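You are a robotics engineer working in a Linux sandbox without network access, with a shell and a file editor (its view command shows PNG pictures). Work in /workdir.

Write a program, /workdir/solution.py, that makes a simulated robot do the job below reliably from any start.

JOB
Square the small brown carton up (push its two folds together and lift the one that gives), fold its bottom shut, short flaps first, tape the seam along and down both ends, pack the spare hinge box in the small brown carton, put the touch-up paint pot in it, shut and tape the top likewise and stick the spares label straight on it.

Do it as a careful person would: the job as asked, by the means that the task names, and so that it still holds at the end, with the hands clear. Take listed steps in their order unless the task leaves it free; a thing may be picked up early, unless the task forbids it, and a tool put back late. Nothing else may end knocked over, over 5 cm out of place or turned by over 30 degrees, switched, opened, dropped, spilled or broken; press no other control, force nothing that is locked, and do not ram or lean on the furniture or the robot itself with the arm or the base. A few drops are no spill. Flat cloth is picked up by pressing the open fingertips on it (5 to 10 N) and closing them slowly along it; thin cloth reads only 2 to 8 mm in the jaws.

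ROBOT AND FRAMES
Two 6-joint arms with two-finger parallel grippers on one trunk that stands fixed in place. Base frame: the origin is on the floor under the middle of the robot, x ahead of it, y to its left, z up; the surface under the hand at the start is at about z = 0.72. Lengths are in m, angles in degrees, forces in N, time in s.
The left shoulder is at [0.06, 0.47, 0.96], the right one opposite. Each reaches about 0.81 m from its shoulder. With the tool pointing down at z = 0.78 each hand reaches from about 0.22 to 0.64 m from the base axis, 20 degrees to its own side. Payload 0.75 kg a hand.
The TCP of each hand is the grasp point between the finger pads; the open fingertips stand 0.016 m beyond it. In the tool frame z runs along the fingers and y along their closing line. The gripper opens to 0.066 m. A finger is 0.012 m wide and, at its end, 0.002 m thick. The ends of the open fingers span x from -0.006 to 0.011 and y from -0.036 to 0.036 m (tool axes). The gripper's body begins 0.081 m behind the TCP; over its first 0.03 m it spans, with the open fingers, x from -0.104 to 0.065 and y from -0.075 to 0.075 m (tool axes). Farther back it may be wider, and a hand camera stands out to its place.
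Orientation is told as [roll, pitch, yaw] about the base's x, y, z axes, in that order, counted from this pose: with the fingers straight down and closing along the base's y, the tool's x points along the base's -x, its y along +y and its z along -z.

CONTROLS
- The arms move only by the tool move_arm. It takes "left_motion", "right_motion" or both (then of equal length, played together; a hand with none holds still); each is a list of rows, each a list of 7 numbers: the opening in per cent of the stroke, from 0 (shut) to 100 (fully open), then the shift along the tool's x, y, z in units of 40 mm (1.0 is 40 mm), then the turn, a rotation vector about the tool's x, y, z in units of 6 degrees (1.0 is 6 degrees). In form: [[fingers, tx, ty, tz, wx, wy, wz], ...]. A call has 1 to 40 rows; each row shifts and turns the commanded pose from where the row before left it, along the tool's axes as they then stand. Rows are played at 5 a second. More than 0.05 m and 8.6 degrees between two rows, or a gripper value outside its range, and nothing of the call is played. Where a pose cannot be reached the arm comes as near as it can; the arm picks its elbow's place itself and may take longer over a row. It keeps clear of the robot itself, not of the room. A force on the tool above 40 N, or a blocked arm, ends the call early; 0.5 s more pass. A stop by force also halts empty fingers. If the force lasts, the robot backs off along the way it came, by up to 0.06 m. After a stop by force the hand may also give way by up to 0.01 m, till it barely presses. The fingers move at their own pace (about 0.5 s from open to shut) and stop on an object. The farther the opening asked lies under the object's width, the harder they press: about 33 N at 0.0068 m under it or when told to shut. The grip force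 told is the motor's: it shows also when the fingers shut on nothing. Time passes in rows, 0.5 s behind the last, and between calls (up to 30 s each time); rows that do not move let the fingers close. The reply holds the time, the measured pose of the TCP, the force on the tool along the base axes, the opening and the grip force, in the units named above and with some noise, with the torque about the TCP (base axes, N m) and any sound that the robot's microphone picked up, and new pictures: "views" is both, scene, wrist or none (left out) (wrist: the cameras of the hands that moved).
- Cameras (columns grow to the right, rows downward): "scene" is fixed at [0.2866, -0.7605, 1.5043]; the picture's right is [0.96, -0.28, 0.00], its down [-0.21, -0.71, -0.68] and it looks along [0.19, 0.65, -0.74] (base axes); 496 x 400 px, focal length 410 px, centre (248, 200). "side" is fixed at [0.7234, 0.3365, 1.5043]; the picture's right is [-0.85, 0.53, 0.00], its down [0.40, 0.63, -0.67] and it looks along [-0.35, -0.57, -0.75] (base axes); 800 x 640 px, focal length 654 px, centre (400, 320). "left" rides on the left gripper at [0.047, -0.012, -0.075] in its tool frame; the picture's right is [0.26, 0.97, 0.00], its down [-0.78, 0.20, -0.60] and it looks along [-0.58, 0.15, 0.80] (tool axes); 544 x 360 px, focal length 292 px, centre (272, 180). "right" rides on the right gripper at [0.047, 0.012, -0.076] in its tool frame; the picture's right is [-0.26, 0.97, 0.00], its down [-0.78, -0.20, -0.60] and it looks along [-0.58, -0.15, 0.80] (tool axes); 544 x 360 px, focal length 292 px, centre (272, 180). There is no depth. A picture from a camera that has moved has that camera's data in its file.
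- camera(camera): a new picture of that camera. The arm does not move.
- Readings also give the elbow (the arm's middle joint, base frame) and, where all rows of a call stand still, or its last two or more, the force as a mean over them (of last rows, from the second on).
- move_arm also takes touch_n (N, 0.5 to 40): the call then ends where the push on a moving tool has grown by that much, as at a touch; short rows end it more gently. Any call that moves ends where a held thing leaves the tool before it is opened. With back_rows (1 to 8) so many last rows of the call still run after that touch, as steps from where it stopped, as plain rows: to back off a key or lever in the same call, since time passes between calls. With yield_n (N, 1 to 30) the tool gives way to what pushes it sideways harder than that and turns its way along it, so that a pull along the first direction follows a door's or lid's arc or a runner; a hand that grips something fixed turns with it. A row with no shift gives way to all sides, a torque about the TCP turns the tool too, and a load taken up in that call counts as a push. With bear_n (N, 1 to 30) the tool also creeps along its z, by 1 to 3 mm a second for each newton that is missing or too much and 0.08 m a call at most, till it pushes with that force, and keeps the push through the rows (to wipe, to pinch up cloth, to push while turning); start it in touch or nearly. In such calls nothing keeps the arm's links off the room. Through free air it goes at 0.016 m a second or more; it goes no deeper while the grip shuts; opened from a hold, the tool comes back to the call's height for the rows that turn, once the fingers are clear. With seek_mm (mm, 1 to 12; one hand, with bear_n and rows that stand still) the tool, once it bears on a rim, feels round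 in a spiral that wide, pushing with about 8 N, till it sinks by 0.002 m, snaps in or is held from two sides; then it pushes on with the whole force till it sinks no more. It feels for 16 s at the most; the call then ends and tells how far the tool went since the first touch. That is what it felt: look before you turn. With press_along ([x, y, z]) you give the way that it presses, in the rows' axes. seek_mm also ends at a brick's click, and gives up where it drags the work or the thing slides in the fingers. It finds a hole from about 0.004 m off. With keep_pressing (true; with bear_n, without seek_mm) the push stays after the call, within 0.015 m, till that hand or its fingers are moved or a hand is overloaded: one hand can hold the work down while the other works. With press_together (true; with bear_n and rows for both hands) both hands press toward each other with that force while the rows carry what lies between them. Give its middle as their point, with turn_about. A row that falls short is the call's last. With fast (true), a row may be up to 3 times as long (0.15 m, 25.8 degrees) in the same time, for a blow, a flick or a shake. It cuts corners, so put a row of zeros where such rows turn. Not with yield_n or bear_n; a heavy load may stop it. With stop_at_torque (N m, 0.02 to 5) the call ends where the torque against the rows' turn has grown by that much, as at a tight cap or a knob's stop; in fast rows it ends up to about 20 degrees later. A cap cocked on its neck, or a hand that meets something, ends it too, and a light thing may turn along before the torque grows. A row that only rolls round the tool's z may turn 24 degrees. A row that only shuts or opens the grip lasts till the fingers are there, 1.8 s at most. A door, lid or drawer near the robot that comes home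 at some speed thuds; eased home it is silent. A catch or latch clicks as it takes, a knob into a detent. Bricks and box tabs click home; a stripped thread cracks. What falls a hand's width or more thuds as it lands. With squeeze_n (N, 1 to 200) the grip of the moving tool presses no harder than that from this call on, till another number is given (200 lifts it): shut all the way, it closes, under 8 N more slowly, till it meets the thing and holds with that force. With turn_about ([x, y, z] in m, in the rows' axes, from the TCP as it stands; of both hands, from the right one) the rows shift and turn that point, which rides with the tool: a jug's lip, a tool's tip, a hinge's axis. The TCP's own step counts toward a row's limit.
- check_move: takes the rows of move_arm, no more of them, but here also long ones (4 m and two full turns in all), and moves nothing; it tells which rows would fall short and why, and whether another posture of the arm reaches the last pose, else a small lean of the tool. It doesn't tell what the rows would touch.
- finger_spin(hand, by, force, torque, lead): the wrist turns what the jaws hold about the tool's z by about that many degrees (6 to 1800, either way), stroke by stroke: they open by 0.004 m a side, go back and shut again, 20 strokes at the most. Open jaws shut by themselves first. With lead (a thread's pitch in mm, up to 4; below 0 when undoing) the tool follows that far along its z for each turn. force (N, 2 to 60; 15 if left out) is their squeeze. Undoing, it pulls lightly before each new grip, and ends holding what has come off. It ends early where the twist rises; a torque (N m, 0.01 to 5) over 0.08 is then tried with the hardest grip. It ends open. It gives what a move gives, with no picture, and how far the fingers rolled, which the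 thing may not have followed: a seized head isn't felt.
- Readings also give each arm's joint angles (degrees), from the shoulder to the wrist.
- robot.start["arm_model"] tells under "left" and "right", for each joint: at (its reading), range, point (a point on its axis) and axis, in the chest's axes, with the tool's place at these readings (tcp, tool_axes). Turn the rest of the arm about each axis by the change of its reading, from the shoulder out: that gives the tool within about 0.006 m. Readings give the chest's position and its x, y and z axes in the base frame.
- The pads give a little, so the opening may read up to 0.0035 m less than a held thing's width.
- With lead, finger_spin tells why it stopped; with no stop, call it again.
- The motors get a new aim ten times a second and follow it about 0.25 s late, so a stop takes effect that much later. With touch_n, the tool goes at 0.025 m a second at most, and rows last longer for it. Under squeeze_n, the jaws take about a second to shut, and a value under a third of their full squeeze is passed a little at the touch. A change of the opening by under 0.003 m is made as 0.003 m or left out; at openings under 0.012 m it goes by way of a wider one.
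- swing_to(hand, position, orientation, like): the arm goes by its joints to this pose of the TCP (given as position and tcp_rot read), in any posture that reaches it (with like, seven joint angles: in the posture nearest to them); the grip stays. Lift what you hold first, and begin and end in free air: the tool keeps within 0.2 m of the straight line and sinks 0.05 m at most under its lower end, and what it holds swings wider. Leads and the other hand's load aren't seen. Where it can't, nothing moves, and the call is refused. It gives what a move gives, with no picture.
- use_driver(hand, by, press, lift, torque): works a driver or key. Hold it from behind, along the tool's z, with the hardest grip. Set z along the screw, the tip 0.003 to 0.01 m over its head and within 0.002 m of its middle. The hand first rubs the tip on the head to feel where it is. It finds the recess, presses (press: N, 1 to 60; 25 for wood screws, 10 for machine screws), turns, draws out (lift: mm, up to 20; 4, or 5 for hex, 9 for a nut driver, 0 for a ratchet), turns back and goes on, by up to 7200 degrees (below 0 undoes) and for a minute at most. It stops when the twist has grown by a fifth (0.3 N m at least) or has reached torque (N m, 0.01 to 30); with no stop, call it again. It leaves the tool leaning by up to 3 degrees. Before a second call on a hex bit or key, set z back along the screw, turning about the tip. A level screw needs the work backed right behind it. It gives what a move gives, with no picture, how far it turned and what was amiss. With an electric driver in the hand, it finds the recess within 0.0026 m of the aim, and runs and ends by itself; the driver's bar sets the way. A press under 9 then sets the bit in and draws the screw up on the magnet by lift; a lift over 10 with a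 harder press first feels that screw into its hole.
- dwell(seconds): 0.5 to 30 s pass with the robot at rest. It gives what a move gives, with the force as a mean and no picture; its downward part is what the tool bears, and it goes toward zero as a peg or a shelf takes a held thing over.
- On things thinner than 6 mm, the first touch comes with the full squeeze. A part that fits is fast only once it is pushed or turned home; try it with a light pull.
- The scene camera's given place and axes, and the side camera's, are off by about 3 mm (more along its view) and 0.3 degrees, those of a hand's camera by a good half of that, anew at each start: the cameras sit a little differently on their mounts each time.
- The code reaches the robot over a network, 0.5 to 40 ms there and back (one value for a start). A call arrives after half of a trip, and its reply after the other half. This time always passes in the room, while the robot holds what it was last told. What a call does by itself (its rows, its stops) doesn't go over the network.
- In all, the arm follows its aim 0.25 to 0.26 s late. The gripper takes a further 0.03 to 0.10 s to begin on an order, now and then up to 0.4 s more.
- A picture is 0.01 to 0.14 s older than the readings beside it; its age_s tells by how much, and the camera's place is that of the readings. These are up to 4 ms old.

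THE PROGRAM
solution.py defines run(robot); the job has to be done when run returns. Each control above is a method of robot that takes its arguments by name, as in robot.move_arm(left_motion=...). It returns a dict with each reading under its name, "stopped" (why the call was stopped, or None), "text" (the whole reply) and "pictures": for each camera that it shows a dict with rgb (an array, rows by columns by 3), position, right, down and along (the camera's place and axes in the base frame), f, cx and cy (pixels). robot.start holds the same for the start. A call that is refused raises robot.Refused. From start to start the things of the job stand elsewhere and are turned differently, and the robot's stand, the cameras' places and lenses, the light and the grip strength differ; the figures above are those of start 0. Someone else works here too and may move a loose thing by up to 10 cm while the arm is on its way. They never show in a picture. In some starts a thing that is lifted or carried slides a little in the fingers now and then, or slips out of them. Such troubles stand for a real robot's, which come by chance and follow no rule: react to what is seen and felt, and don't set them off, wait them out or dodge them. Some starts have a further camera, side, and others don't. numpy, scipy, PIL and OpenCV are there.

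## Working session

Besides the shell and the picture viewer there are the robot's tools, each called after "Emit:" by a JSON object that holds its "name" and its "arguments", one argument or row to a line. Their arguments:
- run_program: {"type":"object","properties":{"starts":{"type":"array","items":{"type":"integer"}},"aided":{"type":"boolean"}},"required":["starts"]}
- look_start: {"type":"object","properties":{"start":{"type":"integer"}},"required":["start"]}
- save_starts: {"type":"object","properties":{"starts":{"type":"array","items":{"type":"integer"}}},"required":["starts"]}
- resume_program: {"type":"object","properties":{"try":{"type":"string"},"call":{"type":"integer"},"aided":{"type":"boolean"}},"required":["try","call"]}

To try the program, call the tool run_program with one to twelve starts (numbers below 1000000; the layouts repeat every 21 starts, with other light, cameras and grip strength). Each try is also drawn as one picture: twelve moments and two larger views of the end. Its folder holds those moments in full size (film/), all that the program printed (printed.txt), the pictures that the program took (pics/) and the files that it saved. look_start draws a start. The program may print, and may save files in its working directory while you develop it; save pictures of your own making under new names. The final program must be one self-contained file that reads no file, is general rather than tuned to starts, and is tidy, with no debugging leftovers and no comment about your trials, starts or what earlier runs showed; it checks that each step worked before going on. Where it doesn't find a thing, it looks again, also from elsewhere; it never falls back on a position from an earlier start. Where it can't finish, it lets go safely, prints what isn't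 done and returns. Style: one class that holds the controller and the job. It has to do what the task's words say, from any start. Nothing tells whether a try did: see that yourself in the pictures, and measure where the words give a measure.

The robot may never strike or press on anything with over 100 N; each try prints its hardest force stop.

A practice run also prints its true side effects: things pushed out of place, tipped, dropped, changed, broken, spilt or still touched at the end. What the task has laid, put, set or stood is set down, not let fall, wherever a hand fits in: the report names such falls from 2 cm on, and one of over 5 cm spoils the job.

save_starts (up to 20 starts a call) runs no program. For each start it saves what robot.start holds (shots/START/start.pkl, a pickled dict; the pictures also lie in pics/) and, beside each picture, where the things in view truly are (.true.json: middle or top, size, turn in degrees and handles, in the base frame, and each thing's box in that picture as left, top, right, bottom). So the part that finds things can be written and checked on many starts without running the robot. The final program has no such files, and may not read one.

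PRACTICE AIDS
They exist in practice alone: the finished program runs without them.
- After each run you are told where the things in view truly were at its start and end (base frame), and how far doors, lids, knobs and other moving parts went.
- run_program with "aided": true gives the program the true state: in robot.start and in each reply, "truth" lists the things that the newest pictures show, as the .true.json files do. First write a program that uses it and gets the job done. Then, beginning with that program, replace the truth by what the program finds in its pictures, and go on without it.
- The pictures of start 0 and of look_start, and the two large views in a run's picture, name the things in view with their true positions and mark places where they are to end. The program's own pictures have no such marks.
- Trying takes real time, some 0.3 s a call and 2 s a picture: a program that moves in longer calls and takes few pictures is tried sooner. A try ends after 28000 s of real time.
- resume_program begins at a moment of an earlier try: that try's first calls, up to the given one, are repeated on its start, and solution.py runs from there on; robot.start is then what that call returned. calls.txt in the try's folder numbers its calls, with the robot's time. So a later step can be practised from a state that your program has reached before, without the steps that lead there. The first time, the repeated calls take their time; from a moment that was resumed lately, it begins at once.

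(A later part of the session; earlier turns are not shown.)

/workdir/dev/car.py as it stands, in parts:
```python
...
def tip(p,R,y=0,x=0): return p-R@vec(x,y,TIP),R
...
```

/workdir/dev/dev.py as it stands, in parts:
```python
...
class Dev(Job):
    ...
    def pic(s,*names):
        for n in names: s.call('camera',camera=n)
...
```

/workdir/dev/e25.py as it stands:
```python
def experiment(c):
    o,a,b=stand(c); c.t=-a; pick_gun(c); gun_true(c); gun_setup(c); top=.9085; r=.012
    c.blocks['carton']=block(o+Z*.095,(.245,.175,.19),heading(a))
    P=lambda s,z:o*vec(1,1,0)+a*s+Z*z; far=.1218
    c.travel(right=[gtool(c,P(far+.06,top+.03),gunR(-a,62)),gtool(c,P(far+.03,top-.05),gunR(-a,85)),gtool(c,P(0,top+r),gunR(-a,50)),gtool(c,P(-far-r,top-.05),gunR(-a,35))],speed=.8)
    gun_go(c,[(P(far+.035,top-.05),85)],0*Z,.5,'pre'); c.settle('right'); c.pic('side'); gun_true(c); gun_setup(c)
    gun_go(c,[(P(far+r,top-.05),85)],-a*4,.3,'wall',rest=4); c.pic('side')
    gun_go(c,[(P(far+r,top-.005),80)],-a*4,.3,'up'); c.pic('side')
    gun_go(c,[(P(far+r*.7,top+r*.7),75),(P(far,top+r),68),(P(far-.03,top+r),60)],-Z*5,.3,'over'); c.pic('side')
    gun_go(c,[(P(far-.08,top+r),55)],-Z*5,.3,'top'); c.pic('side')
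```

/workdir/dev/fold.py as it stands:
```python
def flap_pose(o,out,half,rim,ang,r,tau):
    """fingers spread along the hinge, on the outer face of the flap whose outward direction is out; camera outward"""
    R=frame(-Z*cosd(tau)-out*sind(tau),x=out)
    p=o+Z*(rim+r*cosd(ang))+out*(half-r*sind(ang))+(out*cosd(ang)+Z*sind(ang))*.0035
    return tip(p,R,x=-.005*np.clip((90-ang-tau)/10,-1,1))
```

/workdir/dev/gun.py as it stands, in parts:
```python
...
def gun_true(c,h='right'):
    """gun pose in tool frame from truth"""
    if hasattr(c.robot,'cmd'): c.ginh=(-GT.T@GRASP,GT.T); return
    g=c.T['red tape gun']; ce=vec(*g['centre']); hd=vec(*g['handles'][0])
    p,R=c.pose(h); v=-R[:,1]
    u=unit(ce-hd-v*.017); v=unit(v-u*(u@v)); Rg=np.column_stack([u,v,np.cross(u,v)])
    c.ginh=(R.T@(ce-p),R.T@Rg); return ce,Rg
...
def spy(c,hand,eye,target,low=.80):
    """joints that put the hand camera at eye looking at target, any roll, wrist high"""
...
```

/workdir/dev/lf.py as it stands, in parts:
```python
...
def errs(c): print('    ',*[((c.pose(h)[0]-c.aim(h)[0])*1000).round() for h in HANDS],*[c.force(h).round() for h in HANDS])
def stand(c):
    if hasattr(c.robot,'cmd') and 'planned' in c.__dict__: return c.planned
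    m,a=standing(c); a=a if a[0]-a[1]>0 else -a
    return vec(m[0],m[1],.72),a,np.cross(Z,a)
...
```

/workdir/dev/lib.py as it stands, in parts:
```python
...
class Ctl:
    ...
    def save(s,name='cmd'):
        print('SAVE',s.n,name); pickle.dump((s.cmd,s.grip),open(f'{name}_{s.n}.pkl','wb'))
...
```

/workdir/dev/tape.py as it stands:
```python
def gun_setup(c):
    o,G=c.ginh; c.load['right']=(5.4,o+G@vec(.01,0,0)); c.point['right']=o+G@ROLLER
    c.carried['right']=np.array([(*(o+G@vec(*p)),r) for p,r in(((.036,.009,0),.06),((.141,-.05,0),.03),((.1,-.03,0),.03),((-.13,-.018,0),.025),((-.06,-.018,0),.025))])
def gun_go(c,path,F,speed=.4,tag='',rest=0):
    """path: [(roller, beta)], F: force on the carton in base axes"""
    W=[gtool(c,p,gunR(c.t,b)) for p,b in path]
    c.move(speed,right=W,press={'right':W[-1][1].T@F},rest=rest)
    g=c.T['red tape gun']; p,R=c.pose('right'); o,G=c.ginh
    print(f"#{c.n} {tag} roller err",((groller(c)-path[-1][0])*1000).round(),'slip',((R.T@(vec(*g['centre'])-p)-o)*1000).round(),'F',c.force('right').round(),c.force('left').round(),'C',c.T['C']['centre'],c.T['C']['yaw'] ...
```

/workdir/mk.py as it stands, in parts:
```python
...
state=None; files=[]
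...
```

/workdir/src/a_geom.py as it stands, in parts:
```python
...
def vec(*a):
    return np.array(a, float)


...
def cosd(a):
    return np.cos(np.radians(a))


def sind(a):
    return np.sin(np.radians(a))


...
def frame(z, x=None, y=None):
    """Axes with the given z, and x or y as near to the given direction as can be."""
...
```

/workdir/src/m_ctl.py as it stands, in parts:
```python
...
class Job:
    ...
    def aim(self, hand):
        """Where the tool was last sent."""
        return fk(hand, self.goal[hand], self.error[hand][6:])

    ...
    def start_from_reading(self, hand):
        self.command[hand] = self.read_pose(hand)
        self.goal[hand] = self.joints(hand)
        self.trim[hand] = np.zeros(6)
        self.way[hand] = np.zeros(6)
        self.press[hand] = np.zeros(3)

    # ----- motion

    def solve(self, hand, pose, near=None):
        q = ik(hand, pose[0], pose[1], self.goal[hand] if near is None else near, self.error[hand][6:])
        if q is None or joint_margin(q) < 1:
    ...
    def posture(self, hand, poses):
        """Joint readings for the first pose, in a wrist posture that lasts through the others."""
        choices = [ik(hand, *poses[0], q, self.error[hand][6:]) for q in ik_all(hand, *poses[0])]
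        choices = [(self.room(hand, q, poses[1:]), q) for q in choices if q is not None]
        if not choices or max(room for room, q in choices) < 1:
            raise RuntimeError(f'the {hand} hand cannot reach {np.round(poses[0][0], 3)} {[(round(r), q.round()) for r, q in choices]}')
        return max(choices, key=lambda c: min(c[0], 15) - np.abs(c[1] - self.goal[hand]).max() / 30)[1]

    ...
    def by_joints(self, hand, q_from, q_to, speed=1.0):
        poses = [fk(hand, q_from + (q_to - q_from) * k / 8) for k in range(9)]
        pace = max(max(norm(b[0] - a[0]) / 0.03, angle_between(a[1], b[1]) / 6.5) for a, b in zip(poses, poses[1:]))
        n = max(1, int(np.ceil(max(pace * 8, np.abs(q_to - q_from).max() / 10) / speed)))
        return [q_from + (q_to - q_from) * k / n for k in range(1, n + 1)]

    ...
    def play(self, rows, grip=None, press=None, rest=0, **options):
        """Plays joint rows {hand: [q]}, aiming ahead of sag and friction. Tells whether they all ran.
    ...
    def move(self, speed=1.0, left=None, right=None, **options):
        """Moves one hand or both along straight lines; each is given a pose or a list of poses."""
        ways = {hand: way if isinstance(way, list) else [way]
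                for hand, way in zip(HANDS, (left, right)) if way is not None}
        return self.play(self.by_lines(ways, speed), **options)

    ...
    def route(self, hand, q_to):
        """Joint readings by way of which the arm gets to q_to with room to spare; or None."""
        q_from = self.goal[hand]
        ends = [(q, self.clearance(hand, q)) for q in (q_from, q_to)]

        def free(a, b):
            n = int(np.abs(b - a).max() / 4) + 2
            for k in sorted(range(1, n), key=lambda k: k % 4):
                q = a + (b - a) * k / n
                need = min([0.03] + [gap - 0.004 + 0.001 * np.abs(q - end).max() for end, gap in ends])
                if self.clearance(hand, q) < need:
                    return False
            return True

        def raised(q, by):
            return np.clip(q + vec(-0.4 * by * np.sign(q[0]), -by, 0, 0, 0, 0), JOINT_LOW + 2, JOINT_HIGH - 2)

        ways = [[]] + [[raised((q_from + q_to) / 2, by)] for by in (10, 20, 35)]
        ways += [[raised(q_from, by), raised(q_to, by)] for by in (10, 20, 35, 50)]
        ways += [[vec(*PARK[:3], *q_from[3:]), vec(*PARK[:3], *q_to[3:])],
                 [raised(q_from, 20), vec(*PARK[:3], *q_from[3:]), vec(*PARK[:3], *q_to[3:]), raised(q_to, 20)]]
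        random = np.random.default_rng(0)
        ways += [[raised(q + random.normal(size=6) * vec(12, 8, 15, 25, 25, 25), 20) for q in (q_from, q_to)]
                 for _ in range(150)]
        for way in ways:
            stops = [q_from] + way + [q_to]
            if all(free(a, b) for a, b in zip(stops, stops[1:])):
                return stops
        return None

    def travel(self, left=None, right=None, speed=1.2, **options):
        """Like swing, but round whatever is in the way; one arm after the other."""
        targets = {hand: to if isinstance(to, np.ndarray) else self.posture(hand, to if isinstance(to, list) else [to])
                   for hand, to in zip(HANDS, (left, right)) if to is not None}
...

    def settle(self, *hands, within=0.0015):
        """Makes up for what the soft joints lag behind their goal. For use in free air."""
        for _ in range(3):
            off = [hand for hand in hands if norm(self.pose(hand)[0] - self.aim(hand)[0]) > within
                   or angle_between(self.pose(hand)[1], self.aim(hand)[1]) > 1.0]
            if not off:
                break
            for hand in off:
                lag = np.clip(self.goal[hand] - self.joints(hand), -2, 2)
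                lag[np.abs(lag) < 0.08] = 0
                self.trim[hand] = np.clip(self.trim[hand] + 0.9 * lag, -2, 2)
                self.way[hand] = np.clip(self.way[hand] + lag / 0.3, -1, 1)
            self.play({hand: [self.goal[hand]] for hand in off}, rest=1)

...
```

Emit:
{"name": "resume_program", "arguments": {
  "try": "042_start10",
  "call": 149,
  "aided": true
}}

```text
start 10: the program ran to its end; ended at 305 s after 9 calls; force stops 0; side effects: spares carton back bottom is still touched; spares carton front bottom is still touched; spares gun is still touched; picture: runs/044_start10/film.png
truly, at the start (base frame, m): small brown carton middle [0.42, -0.015, 0.722], turned -85.0 degrees; spare hinge box middle [0.453, -0.429, 0.741], turned -104.0 degrees; small brown carton inside top [0.375, -0.019, 0.808], turned -85.0 degrees; touch-up paint pot middle [0.56, -0.414, 0.748], turned -125.0 degrees; spares label middle [0.587, 0.168, 0.795], turned -119.0 degrees; small brown carton back wall middle [0.436, -0.184, 0.732], turned to 178.0 degrees (shut 90.0, open 0.0); small brown carton back top flap middle [0.529, -0.175, 0.732], turned to 0.0 degrees (shut 90.0, open 0.0); small brown carton back bottom flap middle [0.342, -0.192, 0.732], turned to 0.0 degrees (shut 90.0, open 0.0); small brown carton left bottom flap middle [0.327, 0.012, 0.729], turned to 0.0 degrees (shut 90.0, open 0.0); small brown carton front bottom flap middle [0.326, -0.023, 0.722], turned to 0.0 degrees (shut 90.0, open 0.0); small brown carton left wall middle [0.416, 0.02, 0.729], turned to 2.0 degrees (shut 90.0, open 0.0); red tape gun middle [0.434, -0.557, 0.749], turned -1.0 degrees; small brown carton left top flap middle [0.506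, 0.029, 0.729], turned to 0.0 degrees (shut 90.0, open 0.0); carton leaflet middle [0.799, -0.185, 0.853], turned -92.0 degrees; small brown carton front top flap middle [0.513, -0.006, 0.722], turned to 0.0 degrees (shut 90.0, open 0.0)
truly, at the end (base frame, m): small brown carton middle [0.381, -0.151, 0.856], turned 2.0 degrees; spare hinge box middle [0.453, -0.429, 0.741], turned -104.0 degrees; small brown carton inside top [0.378, -0.064, 0.901], turned 2.0 degrees; touch-up paint pot middle [0.56, -0.414, 0.748], turned -125.0 degrees; spares label middle [0.587, 0.168, 0.795], turned -119.0 degrees; small brown carton left bottom flap middle [0.297, -0.065, 0.896], turned to 98.4 degrees (shut 90.0, open 0.0); small brown carton back bottom flap middle [0.372, -0.02, 0.906], turned to 90.5 degrees (shut 90.0, open 0.0); red tape gun middle [0.586, -0.49, 0.983], turned 62.0 degrees; small brown carton left wall middle [0.254, -0.067, 0.856], turned to 91.5 degrees (shut 90.0, open 0.0); small brown carton front bottom flap middle [0.379, -0.108, 0.906], turned to 90.4 degrees (shut 90.0, open 0.0); small brown carton back wall middle [0.371, 0.023, 0.856], turned to 88.5 degrees (shut 90.0, open 0.0); small brown carton right bottom flap middle [0.455, -0.063, 0.899], turned to 94.8 degrees (shut 90.0, open 0.0); small brown carton left top flap middle [0.254, -0.067, 0.766], turned to 0.6 degrees (shut 90.0, open 0.0); small brown carton back top flap middle [0.371, 0.027, 0.763], turned to -4.7 degrees (shut 90.0, open 0.0); small brown carton right wall middle [0.498, -0.06, 0.856], turned to 91.5 degrees (shut 90.0, open 0.0); small brown carton right top flap middle [0.497, -0.06, 0.766], turned to 0.9 degrees (shut 90.0, open 0.0)
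truly, parts that move: small brown carton back wall turns from 90 (shut) to 0 (open) degrees: 178 at the start, 88.5 to 178 on the way, 88.5 at the end; small brown carton back top flap turns from 90 (shut) to 0 (open) degrees: 0 at the start, -4.7 to 0 on the way, -4.7 at the end; small brown carton back bottom flap turns from 90 (shut) to 0 (open) degrees: 0 at the start, 0 to 90.5 on the way, 90.5 at the end; small brown carton left bottom flap turns from 90 (shut) to 0 (open) degrees: 0 at the start, 0 to 98.4 on the way, 98.4 at the end; small brown carton front bottom flap turns from 90 (shut) to 0 (open) degrees: 0 at the start, 0 to 90.4 on the way, 90.4 at the end; small brown carton left wall turns from 90 (shut) to 0 (open) degrees: 2 at the start, 2 to 91.5 on the way, 91.5 at the end; small brown carton left top flap turns from 90 (shut) to 0 (open) degrees: 0 at the start, 0 to 0.6 on the way, 0.6 at the end; small brown carton front top flap turns from 90 (shut) to 0 (open) degrees: 0 at the start, 0 to 0 on the way, 0 at the end
#154  r p[ 0.38  -0.57   0.747] e[2. 4. 0.] F[ 6. -1. -8.] q[-22.  23. 131.  20.  17. 151.] o0.0527
#155  gun ce[-0.  1. -1.] he[-1.  2. -0.] roller[ 0.575 -0.608  0.749] low 0.72 F[ 7. -3. -1.] T[0.12, 0.08, -0.09]
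#156  r p[ 0.371 -0.576  0.893] e[-7. -2. -4.] F[  1.   0. -11.] q[-22.  -1. 126.   9.  46. 162.] o0.0217
#156  gun ce[-0.  2. -4.] he[1. 1. 3.] roller[ 0.566 -0.615  0.893] low 0.848 F[  1.   0. -11.] T[-0.04, 0.2, -0.09]
ERROR ['experiment:846', 'travel:560', 'cross_over:567', 'call:655', 'call:338', 'call:67', '_answer:53'] Refused('it found no way there; nothing moved')
```

```bash
cd /workdir && python3 - <<'E'
s=open('/workdir/src/m_ctl.py').read()
old=s[s.index("            self.trim[hand] = np.zeros(6)\n            self.grip[hand] = grip.get"):s.index("    def settle(self")]
new='''            self.trim[hand] = np.zeros(6)
            rows = []
            for a, b in zip(stops, stops[1:]):
                rows += list(np.linspace(a, b, 5)[1:]) if a[4] * b[4] < 0 else self.by_joints(hand, a, b, speed)
            if not self.play({hand: rows}, grip={hand: grip.get(hand, self.grip[hand])}, **options):
                raise RuntimeError(f'the {hand} arm was stopped on its way')

'''
s=s.replace(old,new)
s=s.replace('''            stops = [q_from] + way + [q_to]
''','''            stops = [q_from]
            for q in way + [q_to]:
                a = stops[-1]
                if a[4] * q[4] < 0:  # the wrist passes its straight posture with the other joints at rest
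                    middle = a + (q - a) * a[4] / (a[4] - q[4])
                    stops += [middle + vec(0, 0, 0, 0, bend * np.sign(a[4]), 0) for bend in (14, -18)]
                stops.append(q)
''')
open('/workdir/src/m_ctl.py','w').write(s)
E
sed -i 's/c.t=-a; pick_gun(c); gun_true(c)/c.t=-a; gun_true(c)/' dev/e25.py
./mk.py dev/gun.py dev/car.py dev/fold.py dev/lf.py dev/tape.py dev/e25.py @044:156 && ./dry.py | grep -E "ERR|swing"
```

```text
/workdir/runs/044_start10
```

Emit:
{"name": "resume_program", "arguments": {
  "try": "044_start10",
  "call": 156,
  "aided": true
}}

```text
start 10: the program ran to its end; ended at 328 s after 15 calls; force stops 0; side effects: spares carton back bottom is still touched; spares carton front bottom is still touched; spares gun is still touched; picture: runs/045_start10/film.png
truly, at the start (base frame, m): small brown carton middle [0.42, -0.015, 0.722], turned -85.0 degrees; spare hinge box middle [0.453, -0.429, 0.741], turned -104.0 degrees; small brown carton inside top [0.375, -0.019, 0.808], turned -85.0 degrees; touch-up paint pot middle [0.56, -0.414, 0.748], turned -125.0 degrees; spares label middle [0.587, 0.168, 0.795], turned -119.0 degrees; small brown carton back wall middle [0.436, -0.184, 0.732], turned to 178.0 degrees (shut 90.0, open 0.0); small brown carton back top flap middle [0.529, -0.175, 0.732], turned to 0.0 degrees (shut 90.0, open 0.0); small brown carton back bottom flap middle [0.342, -0.192, 0.732], turned to 0.0 degrees (shut 90.0, open 0.0); small brown carton left bottom flap middle [0.327, 0.012, 0.729], turned to 0.0 degrees (shut 90.0, open 0.0); small brown carton front bottom flap middle [0.326, -0.023, 0.722], turned to 0.0 degrees (shut 90.0, open 0.0); small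 brown carton left wall middle [0.416, 0.02, 0.729], turned to 2.0 degrees (shut 90.0, open 0.0); red tape gun middle [0.434, -0.557, 0.749], turned -1.0 degrees; small brown carton left top flap middle [0.506, 0.029, 0.729], turned to 0.0 degrees (shut 90.0, open 0.0); carton leaflet middle [0.799, -0.185, 0.853], turned -92.0 degrees; small brown carton front top flap middle [0.513, -0.006, 0.722], turned to 0.0 degrees (shut 90.0, open 0.0)
truly, at the end (base frame, m): small brown carton middle [0.38, -0.151, 0.856], turned 2.0 degrees; spare hinge box middle [0.453, -0.429, 0.741], turned -104.0 degrees; small brown carton inside top [0.378, -0.064, 0.9], turned 2.0 degrees; touch-up paint pot middle [0.56, -0.414, 0.748], turned -125.0 degrees; spares label middle [0.587, 0.168, 0.795], turned -119.0 degrees; small brown carton left bottom flap middle [0.297, -0.066, 0.896], turned to 98.4 degrees (shut 90.0, open 0.0); small brown carton back bottom flap middle [0.372, -0.021, 0.906], turned to 90.6 degrees (shut 90.0, open 0.0); red tape gun middle [0.382, -0.056, 1.063], turned 9.0 degrees; small brown carton left wall middle [0.254, -0.068, 0.856], turned to 91.4 degrees (shut 90.0, open 0.0); small brown carton front bottom flap middle [0.379, -0.108, 0.906], turned to 90.4 degrees (shut 90.0, open 0.0); small brown carton back wall middle [0.371, 0.022, 0.856], turned to 88.6 degrees (shut 90.0, open 0.0); small brown carton right bottom flap middle [0.455, -0.063, 0.899], turned to 94.8 degrees (shut 90.0, open 0.0); small brown carton left top flap middle [0.254, -0.067, 0.766], turned to 0.5 degrees (shut 90.0, open 0.0); small brown carton back top flap middle [0.371, 0.026, 0.763], turned to -4.7 degrees (shut 90.0, open 0.0); small brown carton right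 wall middle [0.498, -0.061, 0.856], turned to 91.4 degrees (shut 90.0, open 0.0); small brown carton right top flap middle [0.497, -0.061, 0.766], turned to 0.9 degrees (shut 90.0, open 0.0)
truly, parts that move: small brown carton back wall turns from 90 (shut) to 0 (open) degrees: 178 at the start, 88.5 to 178 on the way, 88.6 at the end; small brown carton back top flap turns from 90 (shut) to 0 (open) degrees: 0 at the start, -4.7 to 0 on the way, -4.7 at the end; small brown carton back bottom flap turns from 90 (shut) to 0 (open) degrees: 0 at the start, 0 to 90.6 on the way, 90.6 at the end; small brown carton left bottom flap turns from 90 (shut) to 0 (open) degrees: 0 at the start, 0 to 98.4 on the way, 98.4 at the end; small brown carton front bottom flap turns from 90 (shut) to 0 (open) degrees: 0 at the start, 0 to 90.4 on the way, 90.4 at the end; small brown carton left wall turns from 90 (shut) to 0 (open) degrees: 2 at the start, 2 to 91.5 on the way, 91.4 at the end; small brown carton left top flap turns from 90 (shut) to 0 (open) degrees: 0 at the start, 0 to 0.6 on the way, 0.5 at the end; small brown carton front top flap turns from 90 (shut) to 0 (open) degrees: 0 at the start, 0 to 0 on the way, 0 at the end
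#159 pre roller err [-2.  1. 15.] slip [-1. -3.  7.] F [-14.  -6.  -6.] [-2.  4. 17.] C [0.381, -0.151, 0.856] 2.0 90 90.4 90.5
#164 wall roller err [-2.  4. -8.] slip [-2. -3.  7.] F [20.  7. -7.] [-1.  3. 16.] C [0.381, -0.151, 0.856] 2.0 90 90.4 90.5
#166 up roller err [-1.  4. -7.] slip [-1. -2.  7.] F [16.  5. -5.] [-1.  4. 16.] C [0.381, -0.151, 0.856] 2.0 90 90.4 90.5
#168 TEXT heard: rip
#168 over roller err [ 2.  3. -2.] slip [-1. -3.  7.] F [9. 5. 1.] [-1.  4. 16.] C [0.381, -0.151, 0.856] 2.0 90 90.4 90.6
#170 top roller err [ 4. -1. -2.] slip [-0. -3.  7.] F [8. 5. 0.] [-2.  3. 15.] C [0.38, -0.151, 0.856] 2.0 90 90.4 90.6
```

```bash
cd /workdir && python3 - <<'E'
from PIL import Image
import glob
fs=sorted(glob.glob('runs/045_start10/pics/*side.png')); print(fs)
W=Image.new('RGB',(4*400,560))
for i,f in enumerate(fs[1:5]):
    W.paste(Image.open(f).crop((330,110,530,390)).resize((400,560),Image.LANCZOS),(i*400,0))
W.save('tmp/m.png')
E
```

```text
['runs/045_start10/pics/208_side.png', 'runs/045_start10/pics/210_side.png', 'runs/045_start10/pics/212_side.png', 'runs/045_start10/pics/214_side.png', 'runs/045_start10/pics/216_side.png']
```

View /workdir/tmp/m.png

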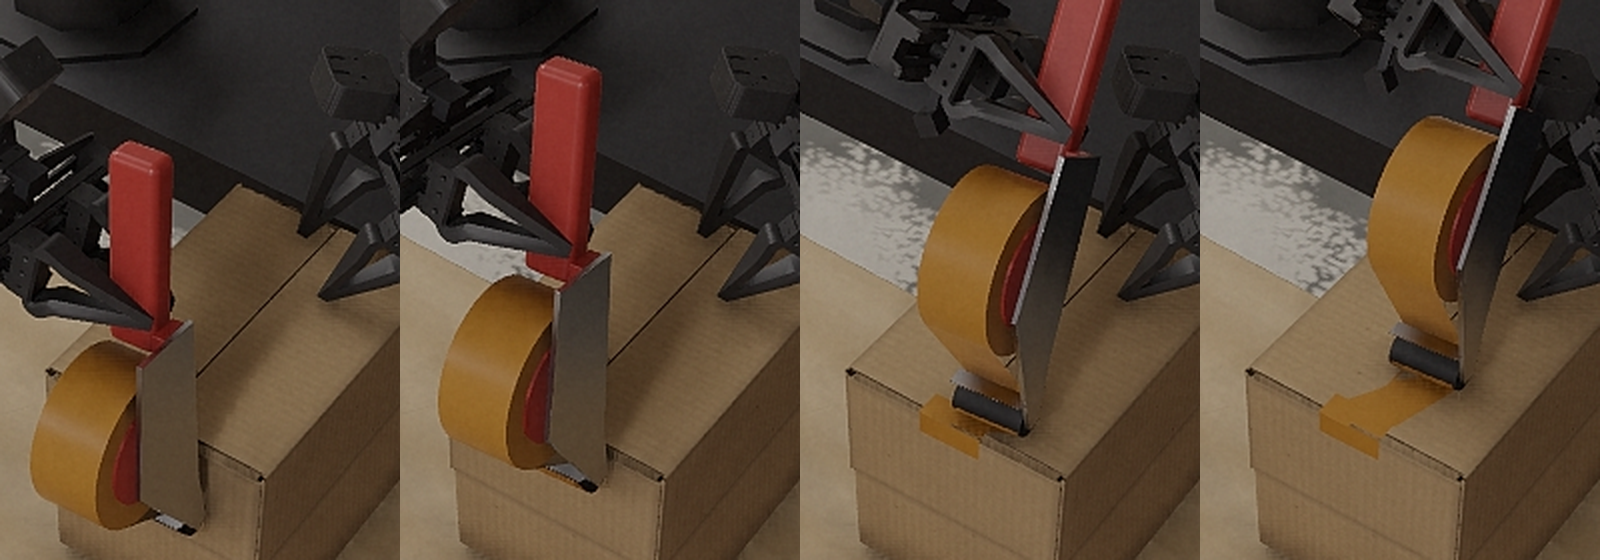

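```bash
cd /workdir
sed -i "s/hasattr(c.robot,'cmd')/type(c.robot).__name__=='R'/" dev/gun.py dev/lf.py
cat > dev/e26.py <<'E'
def experiment(c):
    o,a,b=stand(c); c.t=-a; gun_true(c); gun_setup(c); top=.9085; r=.012
    P=lambda s,z:o*vec(1,1,0)+a*s+Z*z; far=.1218
    gun_go(c,[(P(far+.025,top-.05),88)],0*Z,.3,'pre')
    gun_go(c,[(P(far+r,top-.05),88)],-a*9,.3,'wall',rest=6)
    gun_go(c,[(P(far+r,top-.03),88)],-a*9,.2,'up')
    gun_go(c,[(P(far+r,top-.005),86)],-a*7,.2,'up')
    gun_go(c,[(P(far+r*.7,top+r*.7),78),(P(far,top+r),70),(P(far-.03,top+r),60)],-Z*5,.3,'over'); c.pic('side')
    gun_go(c,[(P(far-.10,top+r),55)],-Z*5,.3,'top')
    c.move(.5,left=(c.aim('left')[0]+Z*.03+b*.03,c.aim('left')[1]),press={'left':np.zeros(3)}); c.state('left off')
    R=frame(-Z*cosd(45)-b*sind(45),x=b); H=tip(o+a*.03+b*.06+Z*(top-.72),R,x=.005)
    c.move(.6,left=[(H[0]+Z*.03+b*.02,H[1]),H],press={'left':np.zeros(3)}); c.move(left=H,press={'left':R.T@(-Z*6)},rest=3); errs(c)
    gun_go(c,[(P(-.06,top+r),50)],-Z*5,.3,'top')
    gun_go(c,[(P(-far,top+r),45)],-Z*5,.3,'top')
    gun_go(c,[(P(-far-r*.7,top+r*.7),42),(P(-far-r,top),40)],a*5,.2,'corner')
    gun_go(c,[(P(-far-r,top-.05),40)],a*5,.2,'down'); c.pic('side')
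    for be in(55,70,80):
        gun_go(c,[(P(-far-r-.002*(be>60)*(be-60)/5,top-.05),be)],a*5,.4,f'tilt{be}')
    gun_go(c,[(P(-far-.06,top-.04),70)],a*0,.4,'away'); gun_go(c,[(P(-far-.06,top+.08),60)],a*0,.5,'away'); c.pic('side')
E
./mk.py dev/gun.py dev/car.py dev/fold.py dev/lf.py dev/tape.py dev/e26.py @045:161 && ./dry.py | grep -E "ERR|swing"; sed -n 158,163p runs/045_start10/calls.txt
```

```text
/workdir/runs/045_start10
158 313.4 s move_arm
159 315.6 s move_arm
160 316.5 s move_arm
161 317.4 s move_arm
162 318.3 s move_arm
163 318.3 s camera
```

Emit:
{"name": "resume_program", "arguments": {
  "try": "045_start10",
  "call": 161,
  "aided": true
}}

```text
start 10: the program ran to its end; ended at 355 s after 21 calls; force stops 0; side effects: spares carton back bottom is still touched; spares gun is still touched; picture: runs/046_start10/film.png
truly, at the start (base frame, m): small brown carton middle [0.42, -0.015, 0.722], turned -85.0 degrees; spare hinge box middle [0.453, -0.429, 0.741], turned -104.0 degrees; small brown carton inside top [0.375, -0.019, 0.808], turned -85.0 degrees; touch-up paint pot middle [0.56, -0.414, 0.748], turned -125.0 degrees; spares label middle [0.587, 0.168, 0.795], turned -119.0 degrees; small brown carton back wall middle [0.436, -0.184, 0.732], turned to 178.0 degrees (shut 90.0, open 0.0); small brown carton back top flap middle [0.529, -0.175, 0.732], turned to 0.0 degrees (shut 90.0, open 0.0); small brown carton back bottom flap middle [0.342, -0.192, 0.732], turned to 0.0 degrees (shut 90.0, open 0.0); small brown carton left bottom flap middle [0.327, 0.012, 0.729], turned to 0.0 degrees (shut 90.0, open 0.0); small brown carton front bottom flap middle [0.326, -0.023, 0.722], turned to 0.0 degrees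 (shut 90.0, open 0.0); small brown carton left wall middle [0.416, 0.02, 0.729], turned to 2.0 degrees (shut 90.0, open 0.0); red tape gun middle [0.434, -0.557, 0.749], turned -1.0 degrees; small brown carton left top flap middle [0.506, 0.029, 0.729], turned to 0.0 degrees (shut 90.0, open 0.0); carton leaflet middle [0.799, -0.185, 0.853], turned -92.0 degrees; small brown carton front top flap middle [0.513, -0.006, 0.722], turned to 0.0 degrees (shut 90.0, open 0.0)
truly, at the end (base frame, m): small brown carton middle [0.371, -0.141, 0.856], turned 1.0 degrees; spare hinge box middle [0.453, -0.429, 0.741], turned -104.0 degrees; small brown carton inside top [0.371, -0.055, 0.901], turned 1.0 degrees; touch-up paint pot middle [0.56, -0.414, 0.748], turned -125.0 degrees; spares label middle [0.587, 0.168, 0.795], turned -119.0 degrees; small brown carton back bottom flap middle [0.366, -0.011, 0.907], turned to 90.6 degrees (shut 90.0, open 0.0); small brown carton right bottom flap middle [0.447, -0.055, 0.9], turned to 93.9 degrees (shut 90.0, open 0.0); red tape gun middle [0.164, -0.068, 1.136], turned 0.0 degrees; small brown carton back wall middle [0.365, 0.032, 0.856], turned to 88.6 degrees (shut 90.0, open 0.0); small brown carton front bottom flap middle [0.371, -0.098, 0.907], turned to 90.4 degrees (shut 90.0, open 0.0); small brown carton right wall middle [0.49, -0.053, 0.856], turned to 91.4 degrees (shut 90.0, open 0.0); small brown carton left bottom flap middle [0.289, -0.054, 0.896], turned to 99.3 degrees (shut 90.0, open 0.0); small brown carton back top flap middle [0.365, 0.032, 0.763], turned to 0.2 degrees (shut 90.0, open 0.0); small brown carton left wall middle [0.247, -0.056, 0.856], turned to 91.4 degrees (shut 90.0, open 0.0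); small brown carton right top flap middle [0.49, -0.054, 0.766], turned to 0.9 degrees (shut 90.0, open 0.0); label feeder middle [0.61, 0.155, 0.757], turned -119.0 degrees
truly, parts that move: small brown carton back wall turns from 90 (shut) to 0 (open) degrees: 178 at the start, 88.5 to 178 on the way, 88.6 at the end; small brown carton back top flap turns from 90 (shut) to 0 (open) degrees: 0 at the start, -4.7 to 1.6 on the way, 0.2 at the end; small brown carton back bottom flap turns from 90 (shut) to 0 (open) degrees: 0 at the start, 0 to 90.6 on the way, 90.6 at the end; small brown carton left bottom flap turns from 90 (shut) to 0 (open) degrees: 0 at the start, 0 to 99.3 on the way, 99.3 at the end; small brown carton front bottom flap turns from 90 (shut) to 0 (open) degrees: 0 at the start, 0 to 90.5 on the way, 90.4 at the end; small brown carton left wall turns from 90 (shut) to 0 (open) degrees: 2 at the start, 2 to 91.5 on the way, 91.4 at the end; small brown carton left top flap turns from 90 (shut) to 0 (open) degrees: 0 at the start, 0 to 0.6 on the way, 0.5 at the end; small brown carton front top flap turns from 90 (shut) to 0 (open) degrees: 0 at the start, 0 to 0 on the way, 0 at the end
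#162 pre roller err [ 2. -2. -6.] slip [1. 1. 0.] F [-1.  0. -9.] [-2.  4. 16.] C [0.381, -0.151, 0.856] 2.0 90 90.4 90.5
#163 wall roller err [-11.  13.  -8.] slip [ 0. -3. -0.] F [21.  8. -6.] [-1.  3. 17.] C [0.381, -0.151, 0.856] 2.0 90 90.4 90.5
#164 up roller err [-11.  15.  -9.] slip [ 0. -4. -0.] F [  6.   0. -10.] [-3.  3. 16.] C [0.38, -0.151, 0.856] 2.0 90 90.4 90.5
#165 up roller err [-11.  12.  -9.] slip [-0. -3. -1.] F [  7.   1. -10.] [-1.  4. 16.] C [0.38, -0.151, 0.856] 2.0 90 90.4 90.5
#166 TEXT heard: rip
#166 over roller err [ 8.  1. -0.] slip [ 1. -0.  1.] F [8. 4. 1.] [-1.  2. 16.] C [0.38, -0.151, 0.856] 2.0 90 90.4 90.5
#168 TEXT heard: rip, rip
#168 top roller err [ 19. -11.   0.] slip [ 3. -0.  2.] F [13.  4.  1.] [-2.  2. 14.] C [0.38, -0.151, 0.856] 2.0 90 90.5 90.5
#169 left off C[0.371, -0.139, 0.856] yaw 1.0 tilt 90 wall 91 botLRFB 98 95 90 90 top 0 1 8 2
#170 TEXT heard: rip
     [ 2. -4.  3.] [-1.  2. -2.] [-4.  5. 14.] [ 4.  4. -1.]
#172 TEXT heard: rip, rip
#172 top roller err [4. 3. 1.] slip [3. 1. 1.] F [6. 7. 1.] [-4.  3. 15.] C [0.371, -0.142, 0.856] 1.0 90 90.4 90.5
#173 TEXT heard: rip, rip
#173 top roller err [3. 2. 1.] slip [3. 0. 1.] F [ 4.  8. -1.] [-3.  2. 15.] C [0.371, -0.142, 0.856] 1.0 90 90.4 90.5
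#174 corner roller err [20.  4. 16.] slip [4. 1. 2.] F [0. 1. 4.] [-2.  2. 16.] C [0.371, -0.142, 0.856] 1.0 90 90.4 90.5
#175 TEXT heard: rip
#175 down roller err [26. 14. 39.] slip [-1. -6. -1.] F [-1.  2.  8.] [-3.  1. 14.] C [0.371, -0.141, 0.856] 1.0 90 90.4 90.6
#177 TEXT heard: rip
#177 tilt55 roller err [37. 12. 43.] slip [-2. -7. -1.] F [-4. -1.  2.] [-3.  2. 15.] C [0.371, -0.141, 0.856] 1.0 90 90.4 90.6
#178 TEXT heard: rip
#178 tilt70 roller err [49. 12. 40.] slip [ -5. -10.  -1.] F [-7. -3. 11.] [-2.  1. 14.] C [0.371, -0.141, 0.856] 1.0 90 90.4 90.6
#179 TEXT heard: rip
#179 tilt80 roller err [53. 15. 43.] slip [ -7. -12.  -2.] F [-9. -6. 16.] [-1.  2. 15.] C [0.371, -0.141, 0.856] 1.0 90 90.4 90.6
#180 TEXT heard: rip, rip
#180 away roller err [22. 14. 28.] slip [ -8. -13.  -2.] F [4. 5. 7.] [-3.  2. 16.] C [0.371, -0.141, 0.856] 1.0 90 90.4 90.6
#181 TEXT heard: snap
#181 away roller err [1. 6. 5.] slip [ 3.  4. -1.] F [-3.  3. -6.] [-1.  2. 15.] C [0.371, -0.141, 0.856] 1.0 90 90.4 90.6
```

```bash
cd /workdir && python3 - <<'E'
from PIL import Image
import glob
fs=sorted(glob.glob('runs/046_start10/pics/*side.png')); print(fs)
W=Image.new('RGB',(3*520,560))
for i,f in enumerate(fs[-3:]):
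    W.paste(Image.open(f).crop((330,100,590,380)).resize((520,560),Image.LANCZOS),(i*520,0))
W.save('tmp/m.png')
E
```

```text
['runs/046_start10/pics/214_side.png', 'runs/046_start10/pics/224_side.png', 'runs/046_start10/pics/231_side.png']
```

View /workdir/tmp/m.png

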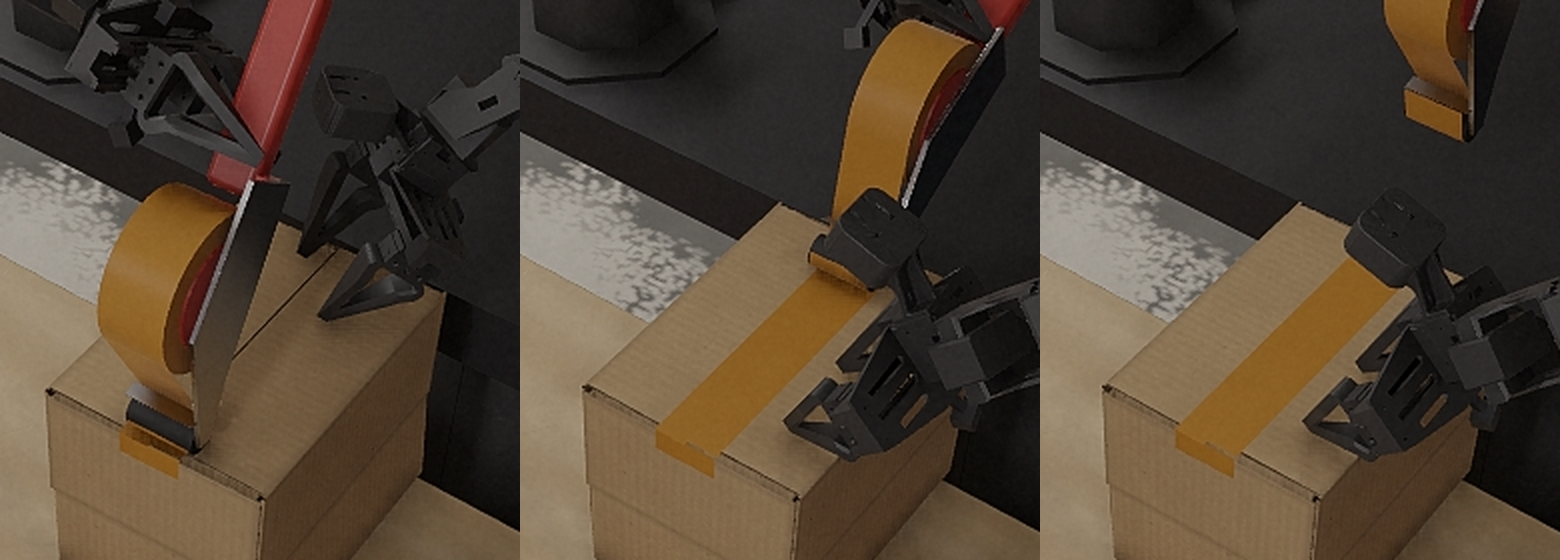

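```bash
cd /workdir
cat > dev/e26.py <<'E'
def experiment(c):
    o,a,b=stand(c); c.t=-a; gun_true(c); gun_setup(c); top=.9085; r=.012
    P=lambda s,z:o*vec(1,1,0)+a*s+Z*z; far=.1218
    gun_go(c,[(P(far+.025,top-.045),99)],0*Z,.3,'pre')
    gun_go(c,[(P(far+r,top-.045),99)],-a*7,.3,'wall',rest=6)
    gun_go(c,[(P(far+r,top-.025),99)],-a*7,.2,'up')
    gun_go(c,[(P(far+r,top+.0),96)],-a*7,.2,'up')
    gun_go(c,[(P(far+r*.7,top+r*.7),85),(P(far,top+r),72),(P(far-.03,top+r),60)],-Z*5-a*4,.3,'over'); c.pic('side')
    gun_go(c,[(P(far-.10,top+r),55)],-Z*5-a*4,.3,'top')
    c.move(.5,left=(c.aim('left')[0]+Z*.03+b*.03,c.aim('left')[1]),press={'left':np.zeros(3)})
    R=frame(-Z*cosd(45)-b*sind(45),x=b); H=tip(o+a*.03+b*.06+Z*(top-.72),R,x=.005)
    c.move(.6,left=[(H[0]+Z*.03+b*.02,H[1]),H],press={'left':np.zeros(3)}); c.move(left=H,press={'left':R.T@(-Z*6)},rest=3)
    gun_go(c,[(P(-far+.02,top+r),45)],-Z*5-a*4,.3,'top')
    gun_go(c,[(P(-far-.022,top+r*.5),42)],-a*4,.2,'beyond')
    gun_go(c,[(P(-far-.022,top-.015),40)],-a*1-Z*4,.2,'drop')
    gun_go(c,[(P(-far-r,top-.015),40)],a*4-Z*4,.2,'in',rest=3)
    gun_go(c,[(P(-far-r,top-.05),40)],a*4-Z*4,.2,'down'); c.pic('scene')
    for be in(55,68,80):
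        gun_go(c,[(P(-far-r-.002*(be>60)*(be-60)/5,top-.05),be)],a*4-Z*4,.4,f'tilt{be}')
    gun_go(c,[(P(-far-.04,top-.05),70)],a*0,.4,'away'); gun_go(c,[(P(-far-.06,top+.08),60)],a*0,.5,'away')
    c.move(left=(H[0]+Z*.1+b*.06,H[1]),press={'left':np.zeros(3)}); c.travel(right=vec(15,-5,110,*c.goal['right'][3:]))
    c.travel(left=spy(c,'left',P(-.25,1.0)+b*.1,P(-far,top-.03),.88)); c.pic('left')
E
./mk.py dev/gun.py dev/car.py dev/fold.py dev/lf.py dev/tape.py dev/e26.py @045:161 && ./dry.py | grep -E "ERR|swing"
```

```text
/workdir/runs/045_start10
```

Emit:
{"name": "resume_program", "arguments": {
  "try": "045_start10",
  "call": 161,
  "aided": true
}}

```text
start 10: the program ran to its end; ended at 371 s after 26 calls; force stops 7, the hardest at 40 N; side effects: spares gun is still touched; picture: runs/047_start10/film.png
truly, at the start (base frame, m): small brown carton middle [0.42, -0.015, 0.722], turned -85.0 degrees; spare hinge box middle [0.453, -0.429, 0.741], turned -104.0 degrees; small brown carton inside top [0.375, -0.019, 0.808], turned -85.0 degrees; touch-up paint pot middle [0.56, -0.414, 0.748], turned -125.0 degrees; spares label middle [0.587, 0.168, 0.795], turned -119.0 degrees; small brown carton back wall middle [0.436, -0.184, 0.732], turned to 178.0 degrees (shut 90.0, open 0.0); small brown carton back top flap middle [0.529, -0.175, 0.732], turned to 0.0 degrees (shut 90.0, open 0.0); small brown carton back bottom flap middle [0.342, -0.192, 0.732], turned to 0.0 degrees (shut 90.0, open 0.0); small brown carton left bottom flap middle [0.327, 0.012, 0.729], turned to 0.0 degrees (shut 90.0, open 0.0); small brown carton front bottom flap middle [0.326, -0.023, 0.722], turned to 0.0 degrees (shut 90.0, open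 0.0); small brown carton left wall middle [0.416, 0.02, 0.729], turned to 2.0 degrees (shut 90.0, open 0.0); red tape gun middle [0.434, -0.557, 0.749], turned -1.0 degrees; small brown carton left top flap middle [0.506, 0.029, 0.729], turned to 0.0 degrees (shut 90.0, open 0.0); carton leaflet middle [0.799, -0.185, 0.853], turned -92.0 degrees; small brown carton front top flap middle [0.513, -0.006, 0.722], turned to 0.0 degrees (shut 90.0, open 0.0)
truly, at the end (base frame, m): small brown carton middle [0.266, 0.078, 0.856], turned -70.0 degrees; spare hinge box middle [0.453, -0.429, 0.741], turned -104.0 degrees; small brown carton inside top [0.347, 0.108, 0.901], turned -70.0 degrees; touch-up paint pot middle [0.56, -0.414, 0.748], turned -125.0 degrees; spares label middle [0.587, 0.168, 0.795], turned -119.0 degrees; red tape gun middle [0.554, -0.342, 1.095], turned -72.0 degrees; small brown carton front bottom flap middle [0.293, 0.088, 0.939], turned to 42.6 degrees (shut 90.0, open 0.0); small brown carton right bottom flap middle [0.376, 0.033, 0.901], turned to 92.8 degrees (shut 90.0, open 0.0); small brown carton front top flap middle [0.267, 0.078, 0.763], turned to 0.9 degrees (shut 90.0, open 0.0); small brown carton right wall middle [0.39, -0.008, 0.856], turned to 88.8 degrees (shut 90.0, open 0.0); small brown carton left bottom flap middle [0.32, 0.18, 0.898], turned to 97.1 degrees (shut 90.0, open 0.0); small brown carton back bottom flap middle [0.397, 0.123, 0.933], turned to 53.6 degrees (shut 90.0, open 0.0); small brown carton right top flap middle [0.39, -0.007, 0.767], turned to 1.2 degrees (shut 90.0, open 0.0); small brown carton left wall middle [0.306, 0.22, 0.856], turned to 88.8 degrees (shut 90.0, open 0.0); small brown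 carton back wall middle [0.43, 0.135, 0.856], turned to 91.2 degrees (shut 90.0, open 0.0); small brown carton back top flap middle [0.43, 0.135, 0.763], turned to -0.6 degrees (shut 90.0, open 0.0)
truly, parts that move: small brown carton back wall turns from 90 (shut) to 0 (open) degrees: 178 at the start, 88.6 to 178 on the way, 91.2 at the end; small brown carton back top flap turns from 90 (shut) to 0 (open) degrees: 0 at the start, -4.7 to 1.9 on the way, -0.6 at the end; small brown carton back bottom flap turns from 90 (shut) to 0 (open) degrees: 0 at the start, 0 to 90.5 on the way, 53.6 at the end; small brown carton left bottom flap turns from 90 (shut) to 0 (open) degrees: 0 at the start, 0 to 98.4 on the way, 97.1 at the end; small brown carton front bottom flap turns from 90 (shut) to 0 (open) degrees: 0 at the start, 0 to 90.4 on the way, 42.6 at the end; small brown carton left wall turns from 90 (shut) to 0 (open) degrees: 2 at the start, 2 to 91.4 on the way, 88.8 at the end; small brown carton left top flap turns from 90 (shut) to 0 (open) degrees: 0 at the start, 0 to 0.5 on the way, 0.5 at the end; small brown carton front top flap turns from 90 (shut) to 0 (open) degrees: 0 at the start, 0 to 0.9 on the way, 0.9 at the end
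.  0.] F [-9. -4. -4.] [ 0. -1.  4.] C [0.381, -0.151, 0.856] 2.0 90 90.4 90.5
#164 STOP stopped in row 5 (right hand): the force on the tool passed its limit at 40 N (the reading
#164 up roller err [ -5.   1. -56.] slip [-1. -1. -0.] F [-17.  -7.  -5.] [-2.  4.  2.] C [0.378, -0.152, 0.856] 2.0 90 89.5 89.5
#165 STOP stopped in row 4 (right hand): the force on the tool passed its limit at 40 N (the reading
#165 up roller err [ -4.  -2. -88.] slip [-1. -0. -0.] F [-11.  -4.  -5.] [-1. -1.  4.] C [0.378, -0.152, 0.856] 2.0 90 89.1 89.0
#166 STOP stopped in row 3 (right hand): the force on the tool passed its limit at 40 N (the reading
#166 over roller err [  38.   -3. -118.] slip [-1. -1. -1.] F [-14.  -5.  -6.] [-1. -0.  3.] C [0.377, -0.153, 0.856] 2.0 90 88.7 88.7
#168 STOP stopped in row 3 (right hand): the force on the tool passed its limit at 40 N (the reading
#168 top roller err [ 104.   -3. -140.] slip [-0. -2.  0.] F [-15.  -6.  -3.] [-2.  2.  3.] C [0.375, -0.154, 0.856] 2.0 90 88.3 88.2
#172 STOP stopped in row 3 (right hand): the force on the tool passed its limit at 40 N (the reading
#172 top roller err [ 224.  -12. -170.] slip [ 0. -1. -1.] F [-12.  -4.  -3.] [-3.  3.  1.] C [0.338, -0.066, 0.856] -30.0 90 53.0 90.2
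#173 STOP stopped in row 3 (right hand): the force on the tool passed its limit at 40 N (the reading
#173 beyond roller err [ 260.  -13. -181.] slip [-1. -0. -1.] F [-15.  -5.  -2.] [-4.  3.  0.] C [0.333, -0.064, 0.856] -30.0 90 53.0 89.7
#175 drop roller err [-7. -1. -3.] slip [ 3.  2. -0.] F [ 1. 10. -6.] [ 2. -1.  4.] C [0.271, 0.073, 0.857] -70.0 90 38.8 74.3
#176 in roller err [ 8. -7. -2.] slip [3. 2. 0.] F [ 1. -0. -6.] [ 2. -2.  4.] C [0.271, 0.073, 0.857] -70.0 90 38.8 74.2
#177 down roller err [10. -4.  0.] slip [ 4.  2. -0.] F [1. 0. 1.] [ 2. -2.  2.] C [0.271, 0.073, 0.857] -70.0 90 38.8 74.1
#179 tilt55 roller err [11. -5.  2.] slip [ 3.  2. -0.] F [  1.   2. -12.] [ 2. -1.  4.] C [0.271, 0.073, 0.857] -70.0 90 38.8 74.1
#180 tilt68 roller err [14. -5.  3.] slip [ 2.  1. -0.] F [-5. -5. -4.] [3. 0. 3.] C [0.271, 0.073, 0.857] -70.0 90 38.8 74.0
#181 tilt80 roller err [16. -7.  2.] slip [ 1.  1. -1.] F [-5. -6. -4.] [ 2. -1.  3.] C [0.271, 0.073, 0.857] -70.0 90 38.8 74.0
#182 away roller err [ 1.  6. 12.] slip [ 2.  1. -0.] F [ 5.  8. -6.] [ 2. -0.  3.] C [0.271, 0.073, 0.857] -70.0 90 38.9 73.9
#183 away roller err [-0.  1. 10.] slip [2. 2. 0.] F [-2.  1. -6.] [ 1. -0.  2.] C [0.271, 0.073, 0.857] -70.0 90 38.9 73.8
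```

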